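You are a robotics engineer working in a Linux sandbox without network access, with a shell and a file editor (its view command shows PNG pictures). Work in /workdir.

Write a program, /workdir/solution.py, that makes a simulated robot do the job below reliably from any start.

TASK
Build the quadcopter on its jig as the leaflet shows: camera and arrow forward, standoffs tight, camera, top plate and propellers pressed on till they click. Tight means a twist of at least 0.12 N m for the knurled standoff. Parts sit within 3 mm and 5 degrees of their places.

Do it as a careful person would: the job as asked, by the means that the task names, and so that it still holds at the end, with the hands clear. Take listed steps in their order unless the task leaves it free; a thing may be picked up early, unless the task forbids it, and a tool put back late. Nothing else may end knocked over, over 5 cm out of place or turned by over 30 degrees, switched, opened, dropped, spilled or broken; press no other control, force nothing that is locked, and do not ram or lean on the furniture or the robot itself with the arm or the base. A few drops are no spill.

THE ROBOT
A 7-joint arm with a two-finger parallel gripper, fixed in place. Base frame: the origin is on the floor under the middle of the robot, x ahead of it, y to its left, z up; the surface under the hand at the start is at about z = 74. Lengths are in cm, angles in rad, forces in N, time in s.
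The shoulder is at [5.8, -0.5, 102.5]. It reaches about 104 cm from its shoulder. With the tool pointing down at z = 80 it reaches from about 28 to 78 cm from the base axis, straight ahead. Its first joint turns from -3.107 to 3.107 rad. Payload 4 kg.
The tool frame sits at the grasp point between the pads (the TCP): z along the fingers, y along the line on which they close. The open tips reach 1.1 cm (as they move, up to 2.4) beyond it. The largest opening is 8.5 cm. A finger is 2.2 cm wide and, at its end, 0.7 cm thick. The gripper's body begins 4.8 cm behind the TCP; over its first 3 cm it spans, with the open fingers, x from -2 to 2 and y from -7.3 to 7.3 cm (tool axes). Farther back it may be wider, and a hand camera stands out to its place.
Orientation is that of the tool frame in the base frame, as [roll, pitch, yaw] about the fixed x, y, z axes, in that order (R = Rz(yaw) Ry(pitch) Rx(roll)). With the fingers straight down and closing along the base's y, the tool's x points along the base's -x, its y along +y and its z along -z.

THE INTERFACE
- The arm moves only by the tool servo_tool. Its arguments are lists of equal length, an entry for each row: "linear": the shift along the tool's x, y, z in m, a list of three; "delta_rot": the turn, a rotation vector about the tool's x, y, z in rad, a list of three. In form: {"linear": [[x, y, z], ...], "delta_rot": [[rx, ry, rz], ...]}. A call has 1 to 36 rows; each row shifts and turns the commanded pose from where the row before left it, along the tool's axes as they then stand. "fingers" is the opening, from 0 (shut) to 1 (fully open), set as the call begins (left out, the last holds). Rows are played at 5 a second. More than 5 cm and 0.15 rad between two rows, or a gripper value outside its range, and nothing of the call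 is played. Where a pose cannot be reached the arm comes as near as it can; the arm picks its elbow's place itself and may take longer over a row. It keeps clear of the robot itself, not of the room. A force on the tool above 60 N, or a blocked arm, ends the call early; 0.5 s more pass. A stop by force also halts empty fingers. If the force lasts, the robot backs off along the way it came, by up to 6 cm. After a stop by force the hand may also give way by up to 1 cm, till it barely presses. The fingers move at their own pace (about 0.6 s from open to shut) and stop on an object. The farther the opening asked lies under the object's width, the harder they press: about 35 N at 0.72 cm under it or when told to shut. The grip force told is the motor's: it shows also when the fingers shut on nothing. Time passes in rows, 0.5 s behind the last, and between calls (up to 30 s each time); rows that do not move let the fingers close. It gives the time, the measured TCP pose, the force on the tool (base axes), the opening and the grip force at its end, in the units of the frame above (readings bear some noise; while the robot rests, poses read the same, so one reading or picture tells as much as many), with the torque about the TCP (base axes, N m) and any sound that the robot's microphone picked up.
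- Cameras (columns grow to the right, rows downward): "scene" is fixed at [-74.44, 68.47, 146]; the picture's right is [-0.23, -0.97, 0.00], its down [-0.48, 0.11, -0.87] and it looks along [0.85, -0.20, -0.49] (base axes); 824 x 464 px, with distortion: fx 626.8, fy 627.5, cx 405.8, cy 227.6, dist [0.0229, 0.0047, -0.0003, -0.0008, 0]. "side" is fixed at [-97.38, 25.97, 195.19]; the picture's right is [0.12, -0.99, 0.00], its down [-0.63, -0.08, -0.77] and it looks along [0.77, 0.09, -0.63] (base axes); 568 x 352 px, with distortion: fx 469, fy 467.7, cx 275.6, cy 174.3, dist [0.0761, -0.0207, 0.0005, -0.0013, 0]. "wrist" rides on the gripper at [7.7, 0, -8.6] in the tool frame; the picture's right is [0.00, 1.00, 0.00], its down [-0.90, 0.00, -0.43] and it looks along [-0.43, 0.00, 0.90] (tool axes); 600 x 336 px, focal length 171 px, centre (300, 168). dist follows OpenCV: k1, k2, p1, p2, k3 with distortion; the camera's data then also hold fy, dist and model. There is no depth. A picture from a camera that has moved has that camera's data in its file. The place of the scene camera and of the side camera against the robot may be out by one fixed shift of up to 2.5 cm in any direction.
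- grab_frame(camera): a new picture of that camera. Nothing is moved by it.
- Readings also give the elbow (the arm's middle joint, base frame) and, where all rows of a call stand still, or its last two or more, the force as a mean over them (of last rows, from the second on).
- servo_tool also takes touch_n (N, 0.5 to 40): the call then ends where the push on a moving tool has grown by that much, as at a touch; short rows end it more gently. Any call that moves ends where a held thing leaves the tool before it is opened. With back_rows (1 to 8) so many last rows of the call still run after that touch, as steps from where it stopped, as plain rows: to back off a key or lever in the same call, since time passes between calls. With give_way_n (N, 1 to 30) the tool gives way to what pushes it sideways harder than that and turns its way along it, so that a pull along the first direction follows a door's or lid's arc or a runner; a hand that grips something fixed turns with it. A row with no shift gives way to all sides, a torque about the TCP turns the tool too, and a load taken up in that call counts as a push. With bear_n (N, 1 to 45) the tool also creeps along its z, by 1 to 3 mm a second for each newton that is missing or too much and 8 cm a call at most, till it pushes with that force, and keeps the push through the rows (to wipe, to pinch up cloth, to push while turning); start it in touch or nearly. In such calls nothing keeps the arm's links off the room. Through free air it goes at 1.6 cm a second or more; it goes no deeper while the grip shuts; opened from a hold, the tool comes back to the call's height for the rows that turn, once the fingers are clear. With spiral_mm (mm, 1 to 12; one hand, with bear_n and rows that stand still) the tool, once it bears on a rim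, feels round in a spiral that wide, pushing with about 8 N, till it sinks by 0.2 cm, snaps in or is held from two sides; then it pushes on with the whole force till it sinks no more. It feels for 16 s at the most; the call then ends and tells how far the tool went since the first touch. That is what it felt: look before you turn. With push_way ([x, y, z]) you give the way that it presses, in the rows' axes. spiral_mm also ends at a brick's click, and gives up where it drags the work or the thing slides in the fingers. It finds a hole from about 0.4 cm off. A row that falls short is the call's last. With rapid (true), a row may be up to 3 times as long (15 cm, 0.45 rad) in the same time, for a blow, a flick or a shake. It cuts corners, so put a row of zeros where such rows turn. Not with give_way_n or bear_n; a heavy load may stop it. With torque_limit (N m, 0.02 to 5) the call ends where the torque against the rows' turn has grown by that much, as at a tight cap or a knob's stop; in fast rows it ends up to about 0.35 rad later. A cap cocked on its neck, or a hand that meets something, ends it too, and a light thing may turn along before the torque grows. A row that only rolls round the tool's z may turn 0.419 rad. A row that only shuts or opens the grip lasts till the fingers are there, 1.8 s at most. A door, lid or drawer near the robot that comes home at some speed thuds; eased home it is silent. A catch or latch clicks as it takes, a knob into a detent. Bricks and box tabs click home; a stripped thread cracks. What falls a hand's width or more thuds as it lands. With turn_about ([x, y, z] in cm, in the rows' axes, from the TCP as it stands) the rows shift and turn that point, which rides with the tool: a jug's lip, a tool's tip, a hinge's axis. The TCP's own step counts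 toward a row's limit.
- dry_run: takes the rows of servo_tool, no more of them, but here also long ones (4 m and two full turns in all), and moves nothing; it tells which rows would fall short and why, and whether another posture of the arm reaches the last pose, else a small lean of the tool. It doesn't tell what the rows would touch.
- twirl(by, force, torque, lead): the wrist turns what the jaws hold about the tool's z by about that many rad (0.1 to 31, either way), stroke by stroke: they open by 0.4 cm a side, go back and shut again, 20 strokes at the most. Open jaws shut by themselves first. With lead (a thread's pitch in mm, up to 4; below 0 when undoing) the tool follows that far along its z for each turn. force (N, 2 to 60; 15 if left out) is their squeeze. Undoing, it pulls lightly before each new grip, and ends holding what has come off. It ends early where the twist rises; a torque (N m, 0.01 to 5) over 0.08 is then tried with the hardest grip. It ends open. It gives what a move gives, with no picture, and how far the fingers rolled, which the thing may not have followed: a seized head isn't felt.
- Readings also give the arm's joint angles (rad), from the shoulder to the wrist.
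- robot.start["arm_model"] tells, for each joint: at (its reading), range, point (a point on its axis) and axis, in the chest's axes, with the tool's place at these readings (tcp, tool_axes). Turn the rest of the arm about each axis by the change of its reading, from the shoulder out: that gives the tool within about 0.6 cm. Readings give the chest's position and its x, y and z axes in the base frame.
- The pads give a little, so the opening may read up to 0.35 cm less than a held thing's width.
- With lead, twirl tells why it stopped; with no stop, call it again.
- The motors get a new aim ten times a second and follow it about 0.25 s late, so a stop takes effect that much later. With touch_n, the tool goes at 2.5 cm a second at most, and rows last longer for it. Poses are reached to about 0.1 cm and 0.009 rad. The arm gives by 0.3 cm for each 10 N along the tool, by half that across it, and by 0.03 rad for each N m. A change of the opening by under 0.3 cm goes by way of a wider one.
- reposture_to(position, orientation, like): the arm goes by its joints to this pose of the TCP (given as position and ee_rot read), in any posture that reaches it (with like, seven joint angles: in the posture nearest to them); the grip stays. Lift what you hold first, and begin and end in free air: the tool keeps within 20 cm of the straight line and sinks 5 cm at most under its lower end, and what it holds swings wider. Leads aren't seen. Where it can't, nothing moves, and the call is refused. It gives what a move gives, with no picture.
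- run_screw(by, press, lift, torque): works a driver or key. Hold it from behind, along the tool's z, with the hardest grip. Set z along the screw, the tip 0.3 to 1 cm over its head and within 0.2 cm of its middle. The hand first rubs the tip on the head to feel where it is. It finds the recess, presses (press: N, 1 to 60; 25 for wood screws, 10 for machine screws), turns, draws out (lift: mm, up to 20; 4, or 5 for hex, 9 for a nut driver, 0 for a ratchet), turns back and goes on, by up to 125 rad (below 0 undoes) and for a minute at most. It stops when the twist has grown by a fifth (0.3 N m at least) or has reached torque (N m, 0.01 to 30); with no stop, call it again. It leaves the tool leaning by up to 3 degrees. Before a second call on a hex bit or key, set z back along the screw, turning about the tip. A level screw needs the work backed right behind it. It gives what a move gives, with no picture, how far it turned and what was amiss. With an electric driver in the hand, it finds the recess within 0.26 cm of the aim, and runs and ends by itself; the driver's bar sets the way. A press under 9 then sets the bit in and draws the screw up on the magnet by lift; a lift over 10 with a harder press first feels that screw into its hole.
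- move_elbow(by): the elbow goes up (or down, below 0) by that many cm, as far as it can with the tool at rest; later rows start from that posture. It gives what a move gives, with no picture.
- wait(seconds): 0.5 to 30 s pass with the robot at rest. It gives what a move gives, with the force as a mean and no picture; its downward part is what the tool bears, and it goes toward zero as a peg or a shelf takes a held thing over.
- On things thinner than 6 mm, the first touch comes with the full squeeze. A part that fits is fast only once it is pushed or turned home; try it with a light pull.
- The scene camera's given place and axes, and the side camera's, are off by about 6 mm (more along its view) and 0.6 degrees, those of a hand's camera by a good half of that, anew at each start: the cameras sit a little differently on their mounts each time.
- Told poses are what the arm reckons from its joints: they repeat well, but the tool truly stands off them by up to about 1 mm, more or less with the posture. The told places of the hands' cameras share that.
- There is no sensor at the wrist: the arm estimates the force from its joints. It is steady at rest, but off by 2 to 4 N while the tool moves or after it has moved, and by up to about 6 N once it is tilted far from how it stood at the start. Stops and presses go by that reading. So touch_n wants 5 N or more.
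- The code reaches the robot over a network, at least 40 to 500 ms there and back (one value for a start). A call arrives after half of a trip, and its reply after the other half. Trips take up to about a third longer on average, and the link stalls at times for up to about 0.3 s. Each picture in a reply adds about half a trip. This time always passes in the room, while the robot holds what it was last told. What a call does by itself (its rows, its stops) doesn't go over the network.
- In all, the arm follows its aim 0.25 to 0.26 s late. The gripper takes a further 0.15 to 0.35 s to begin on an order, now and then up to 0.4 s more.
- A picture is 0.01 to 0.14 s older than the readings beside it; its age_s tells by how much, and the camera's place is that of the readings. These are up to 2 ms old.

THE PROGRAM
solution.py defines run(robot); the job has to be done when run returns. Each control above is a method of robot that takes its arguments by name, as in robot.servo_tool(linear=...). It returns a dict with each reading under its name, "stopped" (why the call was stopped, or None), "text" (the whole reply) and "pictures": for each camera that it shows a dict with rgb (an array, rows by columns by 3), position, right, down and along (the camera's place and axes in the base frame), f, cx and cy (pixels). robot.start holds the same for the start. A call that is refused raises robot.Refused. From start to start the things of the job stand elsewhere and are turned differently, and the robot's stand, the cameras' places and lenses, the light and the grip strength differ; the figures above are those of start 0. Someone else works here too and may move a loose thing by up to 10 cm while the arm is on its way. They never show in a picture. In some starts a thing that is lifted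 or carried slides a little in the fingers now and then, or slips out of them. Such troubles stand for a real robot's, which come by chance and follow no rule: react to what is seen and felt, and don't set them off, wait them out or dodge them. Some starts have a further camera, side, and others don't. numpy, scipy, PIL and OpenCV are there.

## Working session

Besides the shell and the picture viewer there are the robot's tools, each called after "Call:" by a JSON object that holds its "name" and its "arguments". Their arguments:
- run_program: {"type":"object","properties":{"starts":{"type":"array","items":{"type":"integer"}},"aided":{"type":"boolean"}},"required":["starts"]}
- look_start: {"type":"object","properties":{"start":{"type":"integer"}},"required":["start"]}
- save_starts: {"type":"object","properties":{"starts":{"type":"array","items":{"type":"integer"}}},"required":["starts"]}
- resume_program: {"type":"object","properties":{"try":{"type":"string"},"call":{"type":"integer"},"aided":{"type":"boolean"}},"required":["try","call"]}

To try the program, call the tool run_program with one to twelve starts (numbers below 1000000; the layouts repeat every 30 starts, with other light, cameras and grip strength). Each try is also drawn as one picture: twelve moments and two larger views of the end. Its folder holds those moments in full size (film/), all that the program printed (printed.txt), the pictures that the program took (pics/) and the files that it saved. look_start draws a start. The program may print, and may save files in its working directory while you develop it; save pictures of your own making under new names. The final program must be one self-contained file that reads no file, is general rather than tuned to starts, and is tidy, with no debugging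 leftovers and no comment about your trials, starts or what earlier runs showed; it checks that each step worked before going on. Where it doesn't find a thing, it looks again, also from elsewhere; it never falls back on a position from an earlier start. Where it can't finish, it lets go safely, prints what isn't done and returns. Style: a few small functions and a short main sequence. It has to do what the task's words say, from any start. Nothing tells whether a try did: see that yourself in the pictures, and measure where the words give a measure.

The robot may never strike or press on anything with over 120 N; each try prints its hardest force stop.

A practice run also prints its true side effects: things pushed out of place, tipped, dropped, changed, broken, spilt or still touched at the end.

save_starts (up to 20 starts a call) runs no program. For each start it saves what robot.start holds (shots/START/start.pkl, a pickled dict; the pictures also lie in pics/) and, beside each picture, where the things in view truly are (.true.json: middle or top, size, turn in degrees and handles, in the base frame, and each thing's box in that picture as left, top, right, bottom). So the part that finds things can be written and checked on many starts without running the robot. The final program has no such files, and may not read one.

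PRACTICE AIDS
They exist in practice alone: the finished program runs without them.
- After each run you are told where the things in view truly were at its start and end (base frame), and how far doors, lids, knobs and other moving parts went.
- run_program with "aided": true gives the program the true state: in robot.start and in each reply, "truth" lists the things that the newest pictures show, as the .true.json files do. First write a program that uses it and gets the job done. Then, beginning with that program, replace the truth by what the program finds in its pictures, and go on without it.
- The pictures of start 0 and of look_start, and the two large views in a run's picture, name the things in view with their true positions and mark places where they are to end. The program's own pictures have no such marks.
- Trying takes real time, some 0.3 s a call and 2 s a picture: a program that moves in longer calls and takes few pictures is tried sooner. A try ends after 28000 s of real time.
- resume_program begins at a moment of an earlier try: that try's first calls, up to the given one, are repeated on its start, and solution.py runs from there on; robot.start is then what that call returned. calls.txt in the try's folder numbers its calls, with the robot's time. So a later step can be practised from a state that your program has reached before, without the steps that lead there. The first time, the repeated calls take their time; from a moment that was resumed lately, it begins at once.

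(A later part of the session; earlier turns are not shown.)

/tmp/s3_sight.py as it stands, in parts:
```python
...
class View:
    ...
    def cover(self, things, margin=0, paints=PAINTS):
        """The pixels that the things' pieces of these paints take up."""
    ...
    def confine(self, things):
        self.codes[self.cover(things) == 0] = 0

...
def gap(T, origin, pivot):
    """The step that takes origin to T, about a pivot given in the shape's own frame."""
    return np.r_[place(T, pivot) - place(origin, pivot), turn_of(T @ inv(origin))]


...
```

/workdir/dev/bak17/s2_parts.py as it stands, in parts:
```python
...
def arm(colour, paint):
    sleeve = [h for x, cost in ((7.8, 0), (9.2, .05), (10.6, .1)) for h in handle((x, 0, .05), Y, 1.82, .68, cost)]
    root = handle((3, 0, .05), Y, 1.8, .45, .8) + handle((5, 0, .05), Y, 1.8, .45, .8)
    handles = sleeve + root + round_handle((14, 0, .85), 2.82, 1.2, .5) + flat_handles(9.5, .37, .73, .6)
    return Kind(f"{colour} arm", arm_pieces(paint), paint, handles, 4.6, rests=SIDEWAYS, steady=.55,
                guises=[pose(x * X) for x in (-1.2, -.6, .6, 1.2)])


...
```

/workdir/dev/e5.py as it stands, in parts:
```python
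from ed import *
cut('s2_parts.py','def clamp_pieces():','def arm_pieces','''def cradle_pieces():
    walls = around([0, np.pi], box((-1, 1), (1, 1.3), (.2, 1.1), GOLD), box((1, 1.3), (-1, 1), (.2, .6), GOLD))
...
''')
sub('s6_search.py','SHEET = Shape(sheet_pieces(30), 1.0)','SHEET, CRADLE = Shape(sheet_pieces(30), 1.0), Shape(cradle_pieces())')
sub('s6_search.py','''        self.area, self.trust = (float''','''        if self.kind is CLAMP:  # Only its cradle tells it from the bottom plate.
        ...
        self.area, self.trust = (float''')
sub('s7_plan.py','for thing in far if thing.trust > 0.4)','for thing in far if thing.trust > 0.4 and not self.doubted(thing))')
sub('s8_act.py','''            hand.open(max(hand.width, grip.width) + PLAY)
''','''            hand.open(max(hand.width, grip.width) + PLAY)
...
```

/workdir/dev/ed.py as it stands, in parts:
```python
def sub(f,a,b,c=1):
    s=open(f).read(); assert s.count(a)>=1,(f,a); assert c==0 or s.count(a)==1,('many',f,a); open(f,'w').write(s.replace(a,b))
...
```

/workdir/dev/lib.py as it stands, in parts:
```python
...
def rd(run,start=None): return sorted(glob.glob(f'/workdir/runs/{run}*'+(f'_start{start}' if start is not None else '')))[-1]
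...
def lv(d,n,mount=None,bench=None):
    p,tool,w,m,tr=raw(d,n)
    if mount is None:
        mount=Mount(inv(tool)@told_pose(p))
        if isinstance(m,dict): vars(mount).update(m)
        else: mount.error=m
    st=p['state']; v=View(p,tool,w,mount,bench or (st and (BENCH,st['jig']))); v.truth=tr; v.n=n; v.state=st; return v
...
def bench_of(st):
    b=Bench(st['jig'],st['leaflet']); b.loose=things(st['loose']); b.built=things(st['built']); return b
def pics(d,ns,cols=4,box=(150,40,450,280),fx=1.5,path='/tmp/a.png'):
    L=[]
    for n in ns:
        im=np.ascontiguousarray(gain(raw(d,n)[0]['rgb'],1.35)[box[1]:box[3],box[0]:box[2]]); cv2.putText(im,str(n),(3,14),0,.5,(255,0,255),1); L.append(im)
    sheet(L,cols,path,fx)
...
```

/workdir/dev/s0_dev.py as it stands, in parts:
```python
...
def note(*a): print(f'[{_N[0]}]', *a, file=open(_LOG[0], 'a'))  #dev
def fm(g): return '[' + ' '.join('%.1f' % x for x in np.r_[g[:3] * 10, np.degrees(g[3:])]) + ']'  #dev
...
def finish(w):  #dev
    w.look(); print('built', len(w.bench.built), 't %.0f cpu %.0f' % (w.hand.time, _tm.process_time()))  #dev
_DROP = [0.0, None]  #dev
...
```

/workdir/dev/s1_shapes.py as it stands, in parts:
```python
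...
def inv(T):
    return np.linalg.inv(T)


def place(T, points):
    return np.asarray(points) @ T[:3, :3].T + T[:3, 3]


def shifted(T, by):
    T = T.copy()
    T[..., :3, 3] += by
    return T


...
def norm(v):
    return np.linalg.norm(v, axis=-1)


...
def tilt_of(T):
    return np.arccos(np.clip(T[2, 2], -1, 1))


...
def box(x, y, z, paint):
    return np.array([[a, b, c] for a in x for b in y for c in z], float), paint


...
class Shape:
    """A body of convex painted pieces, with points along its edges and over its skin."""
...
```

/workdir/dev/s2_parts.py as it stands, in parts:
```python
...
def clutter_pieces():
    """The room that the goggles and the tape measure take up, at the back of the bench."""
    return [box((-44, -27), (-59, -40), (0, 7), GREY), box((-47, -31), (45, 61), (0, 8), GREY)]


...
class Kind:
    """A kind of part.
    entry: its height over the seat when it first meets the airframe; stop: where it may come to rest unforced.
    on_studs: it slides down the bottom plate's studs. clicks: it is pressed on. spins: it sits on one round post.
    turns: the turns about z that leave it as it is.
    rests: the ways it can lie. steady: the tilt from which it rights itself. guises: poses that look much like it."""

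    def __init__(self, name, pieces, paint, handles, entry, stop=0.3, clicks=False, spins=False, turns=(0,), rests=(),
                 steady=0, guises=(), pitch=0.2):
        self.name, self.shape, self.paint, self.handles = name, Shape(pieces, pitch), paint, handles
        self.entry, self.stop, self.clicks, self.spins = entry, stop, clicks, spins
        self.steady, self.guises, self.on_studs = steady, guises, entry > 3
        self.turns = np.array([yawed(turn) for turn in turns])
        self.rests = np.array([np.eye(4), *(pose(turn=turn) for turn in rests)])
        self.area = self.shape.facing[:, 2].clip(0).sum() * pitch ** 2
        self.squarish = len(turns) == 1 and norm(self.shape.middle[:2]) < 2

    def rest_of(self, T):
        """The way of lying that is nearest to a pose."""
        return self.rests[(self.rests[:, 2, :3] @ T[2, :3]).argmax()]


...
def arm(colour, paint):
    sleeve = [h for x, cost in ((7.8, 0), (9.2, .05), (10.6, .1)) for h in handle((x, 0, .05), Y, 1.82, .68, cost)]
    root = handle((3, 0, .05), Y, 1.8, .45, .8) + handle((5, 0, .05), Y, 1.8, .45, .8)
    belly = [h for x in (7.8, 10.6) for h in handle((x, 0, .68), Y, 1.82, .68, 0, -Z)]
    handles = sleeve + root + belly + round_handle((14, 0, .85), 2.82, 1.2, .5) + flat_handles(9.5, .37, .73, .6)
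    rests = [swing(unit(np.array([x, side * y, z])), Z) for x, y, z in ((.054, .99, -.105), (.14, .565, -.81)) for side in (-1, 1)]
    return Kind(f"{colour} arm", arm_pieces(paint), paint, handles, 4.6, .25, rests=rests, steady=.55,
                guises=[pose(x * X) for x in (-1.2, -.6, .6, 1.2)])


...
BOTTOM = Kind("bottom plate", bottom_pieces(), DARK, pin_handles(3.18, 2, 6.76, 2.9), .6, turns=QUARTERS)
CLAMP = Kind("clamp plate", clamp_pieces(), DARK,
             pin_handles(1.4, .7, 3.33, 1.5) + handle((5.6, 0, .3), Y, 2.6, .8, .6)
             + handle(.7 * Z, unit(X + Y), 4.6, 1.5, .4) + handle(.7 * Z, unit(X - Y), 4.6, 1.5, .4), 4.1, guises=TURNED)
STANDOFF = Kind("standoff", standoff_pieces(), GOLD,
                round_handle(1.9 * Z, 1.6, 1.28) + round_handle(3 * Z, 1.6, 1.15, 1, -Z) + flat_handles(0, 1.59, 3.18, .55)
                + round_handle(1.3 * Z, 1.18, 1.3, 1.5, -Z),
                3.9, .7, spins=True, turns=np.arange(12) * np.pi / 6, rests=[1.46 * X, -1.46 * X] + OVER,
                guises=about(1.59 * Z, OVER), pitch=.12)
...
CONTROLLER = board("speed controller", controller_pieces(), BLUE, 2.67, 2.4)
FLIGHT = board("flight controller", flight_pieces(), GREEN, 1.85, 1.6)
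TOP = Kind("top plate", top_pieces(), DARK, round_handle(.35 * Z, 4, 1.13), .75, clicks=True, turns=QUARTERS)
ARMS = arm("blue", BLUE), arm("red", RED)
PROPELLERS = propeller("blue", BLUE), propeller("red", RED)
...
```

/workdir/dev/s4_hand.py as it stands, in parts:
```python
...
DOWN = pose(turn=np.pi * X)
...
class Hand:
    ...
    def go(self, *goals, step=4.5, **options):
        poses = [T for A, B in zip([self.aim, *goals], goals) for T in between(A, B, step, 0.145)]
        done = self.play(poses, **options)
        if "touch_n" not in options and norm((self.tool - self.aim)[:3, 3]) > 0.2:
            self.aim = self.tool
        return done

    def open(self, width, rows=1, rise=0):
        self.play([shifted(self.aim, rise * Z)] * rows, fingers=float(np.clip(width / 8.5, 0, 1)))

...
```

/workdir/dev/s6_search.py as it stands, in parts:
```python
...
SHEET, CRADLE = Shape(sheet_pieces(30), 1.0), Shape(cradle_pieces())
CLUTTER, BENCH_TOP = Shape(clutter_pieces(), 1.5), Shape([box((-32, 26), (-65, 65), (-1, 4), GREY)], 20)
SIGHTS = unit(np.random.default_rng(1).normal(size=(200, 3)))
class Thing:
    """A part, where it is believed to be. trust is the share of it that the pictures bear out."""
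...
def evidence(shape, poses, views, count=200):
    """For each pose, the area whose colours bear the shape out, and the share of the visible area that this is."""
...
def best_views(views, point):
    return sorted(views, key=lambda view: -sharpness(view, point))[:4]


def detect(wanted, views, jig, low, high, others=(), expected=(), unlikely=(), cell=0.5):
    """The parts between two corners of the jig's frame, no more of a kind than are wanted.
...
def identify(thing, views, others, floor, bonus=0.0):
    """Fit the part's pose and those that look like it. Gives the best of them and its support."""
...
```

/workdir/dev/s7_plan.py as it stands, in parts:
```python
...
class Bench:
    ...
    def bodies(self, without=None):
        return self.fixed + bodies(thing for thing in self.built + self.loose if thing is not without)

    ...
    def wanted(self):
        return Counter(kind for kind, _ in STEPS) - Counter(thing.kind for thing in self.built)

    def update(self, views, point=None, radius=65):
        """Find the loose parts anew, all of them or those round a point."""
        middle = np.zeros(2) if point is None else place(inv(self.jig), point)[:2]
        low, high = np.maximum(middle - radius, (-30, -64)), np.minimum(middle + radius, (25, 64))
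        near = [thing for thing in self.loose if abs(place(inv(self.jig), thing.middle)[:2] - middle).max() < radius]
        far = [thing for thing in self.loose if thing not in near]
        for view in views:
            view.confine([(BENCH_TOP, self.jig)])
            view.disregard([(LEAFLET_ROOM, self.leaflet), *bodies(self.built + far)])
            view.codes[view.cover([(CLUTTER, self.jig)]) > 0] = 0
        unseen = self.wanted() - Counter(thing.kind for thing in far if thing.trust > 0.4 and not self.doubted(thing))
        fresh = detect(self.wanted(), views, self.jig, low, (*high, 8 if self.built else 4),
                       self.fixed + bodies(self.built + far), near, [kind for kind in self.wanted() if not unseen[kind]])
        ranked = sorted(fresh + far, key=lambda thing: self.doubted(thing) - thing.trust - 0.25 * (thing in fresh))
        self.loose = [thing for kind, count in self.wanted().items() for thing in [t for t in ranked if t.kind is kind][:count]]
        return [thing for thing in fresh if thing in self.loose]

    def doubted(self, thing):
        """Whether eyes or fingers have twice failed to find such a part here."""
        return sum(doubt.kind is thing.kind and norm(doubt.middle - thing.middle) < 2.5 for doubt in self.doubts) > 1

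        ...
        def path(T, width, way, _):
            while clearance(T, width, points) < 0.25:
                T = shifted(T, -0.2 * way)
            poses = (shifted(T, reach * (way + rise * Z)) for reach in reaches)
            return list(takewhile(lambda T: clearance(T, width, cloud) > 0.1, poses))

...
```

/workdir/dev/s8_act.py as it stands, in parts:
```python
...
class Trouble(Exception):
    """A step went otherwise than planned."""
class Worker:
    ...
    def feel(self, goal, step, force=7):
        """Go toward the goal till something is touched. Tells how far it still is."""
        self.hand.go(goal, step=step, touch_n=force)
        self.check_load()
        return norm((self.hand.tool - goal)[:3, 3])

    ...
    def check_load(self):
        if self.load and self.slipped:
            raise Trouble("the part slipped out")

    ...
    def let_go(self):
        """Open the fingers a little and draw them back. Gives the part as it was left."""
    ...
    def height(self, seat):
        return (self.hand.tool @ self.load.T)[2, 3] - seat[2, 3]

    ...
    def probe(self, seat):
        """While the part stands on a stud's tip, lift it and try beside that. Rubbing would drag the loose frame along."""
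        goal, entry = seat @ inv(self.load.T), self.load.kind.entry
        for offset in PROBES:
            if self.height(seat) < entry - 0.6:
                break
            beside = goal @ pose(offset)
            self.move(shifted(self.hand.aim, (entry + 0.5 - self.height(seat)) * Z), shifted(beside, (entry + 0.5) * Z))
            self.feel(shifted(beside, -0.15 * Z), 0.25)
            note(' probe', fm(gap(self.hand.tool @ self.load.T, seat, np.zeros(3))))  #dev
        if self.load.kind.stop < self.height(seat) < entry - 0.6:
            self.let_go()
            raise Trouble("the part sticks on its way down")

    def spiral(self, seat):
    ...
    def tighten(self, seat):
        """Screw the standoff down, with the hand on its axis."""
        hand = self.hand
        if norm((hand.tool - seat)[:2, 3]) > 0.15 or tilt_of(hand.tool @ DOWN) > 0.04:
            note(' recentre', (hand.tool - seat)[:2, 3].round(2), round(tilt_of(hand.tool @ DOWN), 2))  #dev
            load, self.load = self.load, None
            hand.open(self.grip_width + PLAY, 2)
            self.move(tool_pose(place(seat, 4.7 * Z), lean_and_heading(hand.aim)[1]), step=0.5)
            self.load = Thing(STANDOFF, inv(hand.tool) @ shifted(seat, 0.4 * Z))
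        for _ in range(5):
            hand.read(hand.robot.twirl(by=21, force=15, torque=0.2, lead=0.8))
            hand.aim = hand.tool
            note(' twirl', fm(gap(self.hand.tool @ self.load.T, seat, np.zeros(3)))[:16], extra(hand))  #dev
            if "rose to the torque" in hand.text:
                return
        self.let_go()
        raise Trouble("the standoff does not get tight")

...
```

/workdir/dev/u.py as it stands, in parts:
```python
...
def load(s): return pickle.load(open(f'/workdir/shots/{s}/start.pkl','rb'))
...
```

```bash
cd /workdir/dev && cat > e.py <<'E'
from ed import *
sub('s2_parts.py',"entry: its height over the seat when it first meets the airframe; stop: where it may come to rest unforced.","entry: its height over the seat when it first meets the airframe; stop: the height below which it is on.")
sub('s2_parts.py',"entry, stop=0.3, clicks=False, spins=False, turns=(0,), rests=(),\n                 steady=0, guises=(), pitch=0.2):","entry, clicks=False, spins=False, turns=(0,), rests=(), steady=0,\n                 guises=(), pitch=0.2):")
sub('s2_parts.py',"""        self.entry, self.stop, self.clicks, self.spins = entry, stop, clicks, spins
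        self.steady, self.guises, self.on_studs = steady, guises, entry > 3
""","""        self.entry, self.clicks, self.spins, self.steady, self.guises = entry, clicks, spins, steady, guises
        self.on_studs = entry > 3
        self.stop = entry - 0.6 if self.on_studs else 0.3
""")
sub('s2_parts.py',"handles, 4.6, .25, rests","handles, 4.6, rests")
sub('s2_parts.py',"3.9, .7, spins","3.9, spins")
sub('s8_act.py',"if self.height(seat) < entry - 0.6:\n                break","if self.height(seat) <= self.load.kind.stop:\n                break")
sub('s8_act.py',"""        if self.load.kind.stop < self.height(seat) < entry - 0.6:
            self.let_go()
            raise Trouble("the part sticks on its way down")
""","""        if 1 < self.height(seat) <= self.load.kind.stop:
            self.feel(shifted(self.hand.aim, -self.height(seat) * Z), 0.25)
            note(' again', fm(gap(self.hand.tool @ self.load.T, seat, np.zeros(3))))  #dev
""")
sub('s8_act.py',"if norm((hand.tool - seat)[:2, 3]) > 0.15 or tilt_of(hand.tool @ DOWN) > 0.04:","if norm((hand.tool - seat)[:2, 3]) > 0.15 or tilt_of(hand.tool @ DOWN) > 0.04 or self.height(seat) > 0.8:")
sub('s7_plan.py',"""        for view in views:
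            view.confine(""","""        seated = self.seated(views) if abs(middle).max() < radius else []
        for view in views:
            view.confine(""")
sub('s7_plan.py',"*bodies(self.built + far)])\n            view.codes[view.cover([(CLUTTER, self.jig)]) > 0] = 0","(CLUTTER, self.jig), *bodies(self.built + seated + far)])")
sub('s7_plan.py',"""        fresh = detect(self.wanted(), views, self.jig, low, (*high, 8 if self.built else 4),
                       self.fixed + bodies(self.built + far), near, [kind for kind in self.wanted() if not unseen[kind]])
""","""        fresh = seated + detect(self.wanted(), views, self.jig, low, (*high, 8 if self.built else 4),
                                self.fixed + bodies(self.built + far), near, set(self.wanted()) - set(unseen))
""")
sub('s7_plan.py',"    def doubted(self","""    def seated(self, views):
        \"\"\"The next plate or board, if it lies on its seat. A search misses it there, since it leaves the airframe out.\"\"\"
        seat = self.airframe[len(self.built)]
        if seat.kind not in (CLAMP, CONTROLLER, FLIGHT, TOP):
            return []
        views = best_views(views, seat.middle)
        T, share = identify(seat, views, self.fixed + bodies(self.built), self.floor)
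        off = gap(T, seat.T, seat.shape.middle)
        colours = evidence(CRADLE if seat.kind is CLAMP else seat.shape, T[None], views)[1][0]
        note(' seated?', fm(off), 'sup %.2f col %.2f' % (share, colours))  #dev
        return [Thing(seat.kind, T, share)] if share > 0.35 and colours > 0.1 and off[2] > -0.4 and norm(off[:2]) < 3 else []

    def doubted(self""")
sub('s6_search.py',"Shape(clutter_pieces(), 1.5)","Shape(clutter_pieces(), 1.5)")
sub('s2_parts.py',"(0, 7), GREY), box((-47, -31), (45, 61), (0, 8), GREY)]","(0, 7), PAPER), box((-47, -31), (45, 61), (0, 8), PAPER)]")
E
python3 e.py; grep -n "stop" s*.py | grep -v "stopped\|stops" | cut -c1-170; cat x_drop.py s0_dev.py
cat > t.py <<'E'
from ev import *
d=rd('024',39)
for n in (75,78,81):
    V=[lv(d,q) for q in (n-2,n-1,n)]; b=bench_of(V[0].state); t0=time.time()
    print([(t.kind.name,round(t.trust,2)) for t in b.update(V,place(b.jig,(7,0,1)),18)],time.time()-t0)
d=rd('024',35)
for n in (128,134,179):
    V=[lv(d,q) for q in (n-2,n-1,n)]; b=bench_of(V[0].state); b.loose=[t for t in b.loose if t.kind is not STANDOFF]
    print([(t.kind.name,round(t.trust,2),place(inv(b.jig),t.middle).round()) for t in b.update(V,place(b.jig,(-15,42,1)),18)])
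pics(d,[129,130,131],cols=3,box=(0,0,600,336),fx=.9)
E
python3 t.py
```

```text
s2_parts.py:139:    entry: its height over the seat when it first meets the airframe; stop: the height below which it is on.
s2_parts.py:149:        self.stop = entry - 0.6 if self.on_studs else 0.3
s4_hand.py:29:    """Poses from A to B. The hand turns the way that keeps the last joint off its stop."""
s8_act.py:329:            if self.height(seat) <= self.load.kind.stop:
s8_act.py:335:        if 1 < self.height(seat) <= self.load.kind.stop:
s8_act.py:343:            if before > self.load.kind.stop:
s8_act.py:356:        return self.height(seat) <= kind.stop
_DROP[0] = 0.3
import pickle as _pk, time as _tm  #dev
_N = [0, '']  #dev
_LOG = ['log.txt']  #dev
def note(*a): print(f'[{_N[0]}]', *a, file=open(_LOG[0], 'a'))  #dev
def fm(g): return '[' + ' '.join('%.1f' % x for x in np.r_[g[:3] * 10, np.degrees(g[3:])]) + ']'  #dev
def fp(T): return '(%.1f %.1f %.2f y%.0f t%.0f)' % (*T[:3, 3], np.degrees(np.arctan2(T[1, 0], T[0, 0])), np.degrees(tilt_of(T)))  #dev
def extra(h): return ' / '.join(l for l in h.text.split('\n') if not l.startswith(('time_s', 'position', 'ee_rot', 'contact_f', 'ft_t', 'gripper_w', 'grip_f', 'joint', 'elbow', 'chest', 'mean f'))).split('; the commanded')[0].replace('the force on the tool changed by as much as was asked', 'TOUCH')[:250]  #dev
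def keep(reply, h):  #dev
    _TRUTH[:] = reply.get('truth') or []; _N[0] += 1; p = dict(reply['pictures']['wrist']); p['rgb'] = cv2.imencode('.png', np.uint8(p['rgb']))[1]  #dev
    _pk.dump((p, h.tool, h.width, dict(vars(h.mount)), reply.get('truth'), state()), open(f'v{_N[0]:03d}.pkl', 'wb'))  #dev
_W = []  #dev
def state():  #dev
    if not _W: return None  #dev
    w = _W[0]; b = w.bench; f = lambda L: [(t.kind.name, t.T, t.trust) for t in L]  #dev
    return dict(jig=b.jig, leaflet=b.leaflet, loose=f(b.loose), built=f(b.built), load=f([w.load] if w.load else []), width=w.grip_width, time=w.hand.time)  #dev
def heard(h):  #dev
    if (h.stopped and 'changed by as much' not in h.stopped and 'torque asked' not in h.stopped) or norm(h.force) > 28: note('  STOP', h.force.round(0), extra(h)[:160], 't %.1f' % h.time)  #dev
    for l in h.text.split('\n'):  #dev
        if l.startswith('heard'): note('  ~', l[:60], 't %.1f' % h.time)  #dev
VERBOSE = 0  #dev
_TRUTH = []  #dev
_NAMES = {'antenna top plate': 'top plate', 'blue motor arm': 'blue arm', 'red motor arm': 'red arm', 'blue speed controller board': 'speed controller', 'green flight controller board': 'flight controller', 'knurled standoff': 'standoff', 'orange nose camera': 'camera', 'studded bottom plate': 'bottom plate'}  #dev
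def off_truth(t):  #dev
    c = [u for u in _TRUTH if _NAMES.get(u['name'], u['name']) == t.kind.name]  #dev
    if not c: return ''  #dev
    w = place(t.T, t.shape.corners); m = (w.min(0) + w.max(0)) / 2 if 0 else t.middle  #dev
    u = min(c, key=lambda u: norm(np.array(u['centre']) - m)); d = (np.array(u['centre']) - m) * 10  #dev
    return '' if norm(d) > 50 else 'T(%.0f %.0f %.0f t%s)' % (*d, u.get('tilt', 0))  #dev
def report(b):  #dev
    note('leaflet', fp(inv(b.jig) @ b.leaflet), 'missing', [(k.name, n) for k, n in (b.wanted() - Counter(t.kind for t in b.loose)).items()], 'weak', [(t.kind.name, round(t.trust, 2)) for t in b.loose if t.trust < .3])  #dev
    _pk.dump((b.jig, b.leaflet, [(t.kind.name, t.T, t.trust) for t in b.loose]), open(f'bench{_N[0]:03d}.pkl', 'wb'))  #dev
def finish(w):  #dev
    w.look(); print('built', len(w.bench.built), 't %.0f cpu %.0f' % (w.hand.time, _tm.process_time()))  #dev
_DROP = [0.0, None]  #dev
def forced_drop(w, path):  #dev
    if not w.load or not _DROP[0]: return  #dev
    if _DROP[1] is None: _DROP[1] = np.random.default_rng(int(abs(w.hand.joints.sum()) * 1e5))  #dev
    if len(path) < 4 or _DROP[1].random() > _DROP[0]: return  #dev
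    h = w.hand; k = int(_DROP[1].integers(1, len(path) - 1)); rest = path[k:k + 2]  #dev
    h.go(*path[:k], step=4.9); h.go(*rest, step=4.9, fingers=min(1, (w.grip_width + 1.2) / 8.5)); h.open(0, 2)  #dev
    note('!! FORCED DROP', w.load.kind.name, fp(inv(w.bench.jig) @ h.tool @ w.load.T), 'w %.1f' % h.width)  #dev
    h.stopped = 'left the tool' if h.width < 0.5 * w.grip_width else None; w.check_load()  #dev
[('clamp plate', np.float64(0.65)), ('blue propeller', np.float64(0.72)), ('red propeller', np.float64(0.74)), ('standoff', np.float64(0.7))] 6.7152628898620605
[('clamp plate', np.float64(0.64)), ('blue propeller', np.float64(0.7)), ('red propeller', np.float64(0.74)), ('standoff', np.float64(0.72))] 5.979552984237671
[('clamp plate', np.float64(0.62)), ('blue propeller', np.float64(0.71)), ('red propeller', np.float64(0.76)), ('standoff', np.float64(0.68))] 6.577632188796997
[]
[]
[]
```

View /tmp/a.png

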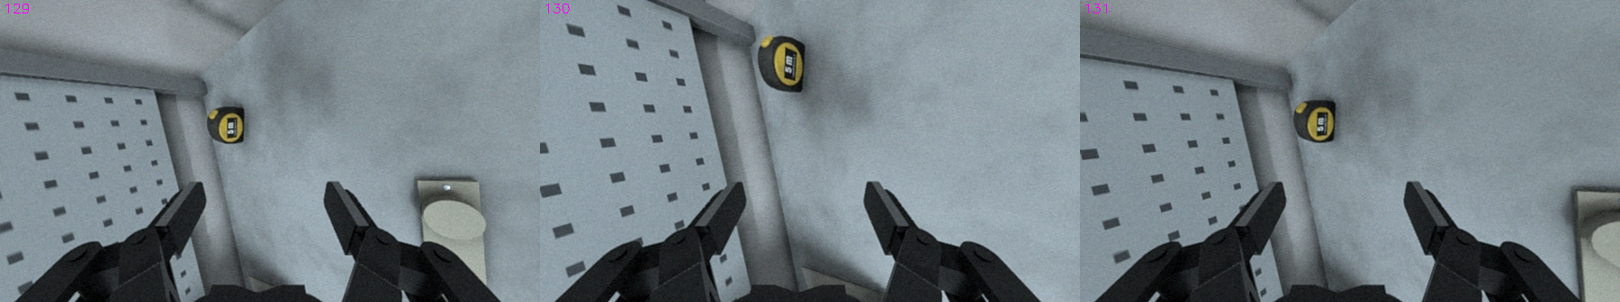

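```bash
cd /workdir/dev && cat > x_drop2.py <<'E'
_CNT = Counter()
def forced_drop(w, path):
    if w.hand.time > 3000: 
        finish(w); raise SystemExit
    if not w.load or w.load.kind in (BOTTOM, *ARMS, *PROPELLERS): return
    if _DROP[1] is None: _DROP[1] = np.random.default_rng(int(abs(w.hand.joints.sum()) * 1e5))
    R, k = _DROP[1], w.load.kind
    at = np.array([place(inv(w.bench.jig) @ T @ w.load.T, k.shape.middle) for T in path])
    if len(path) < 4 or norm(at[-1, :2]) > 7 or _CNT[k] >= (3 if k is STANDOFF else 1) or R.random() > (0.5 if k is STANDOFF else 0.3): return
    _CNT[k] += 1
    r = R.uniform(0, 11); j = int(np.argmin(abs(norm(at[:, :2]) - r))); j = min(max(j, 2), len(path) - 1); h = w.hand
    h.go(*path[:j + 1], step=4.9); h.open(w.grip_width + 1.2, 3); h.go(shifted(h.aim, 3 * Z)); h.open(0, 2)
    note('!! FORCED DROP', k.name, at[j].round(1), 'w %.1f' % h.width)
    h.stopped = 'left the tool'; w.check_load()
_run0 = run
def run(robot):
    try: _run0(robot)
    except SystemExit: pass
E
./mk.sh x_drop2.py && OMP_NUM_THREADS=1 timeout 500 python3 -u tfake.py 0 2>&1 | tail -5; cat mk.sh
```

```text
2093 ../solution.py
[]
0 t 745 cpu 7 plaaaa arm arma arm arm pla sta sta staa staa{'reach': 3, '-0.7/70': 1, '-0.7/73': 2} cam con (no flight controller) pla pro pro pro pro
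#!/bin/bash
# mk.sh [extra.py] : dev build ; mk.sh final : strip dev lines
cd /workdir/dev
if [ "$1" = final ]; then cat s[1-9]_*.py | grep -v '#dev$' > ../solution.py; else cat s1_*.py s0_dev.py s[2-9]_*.py $1 > ../solution.py; fi
python3 -c "import ast;ast.parse(open('../solution.py').read())" && wc -l ../solution.py
```

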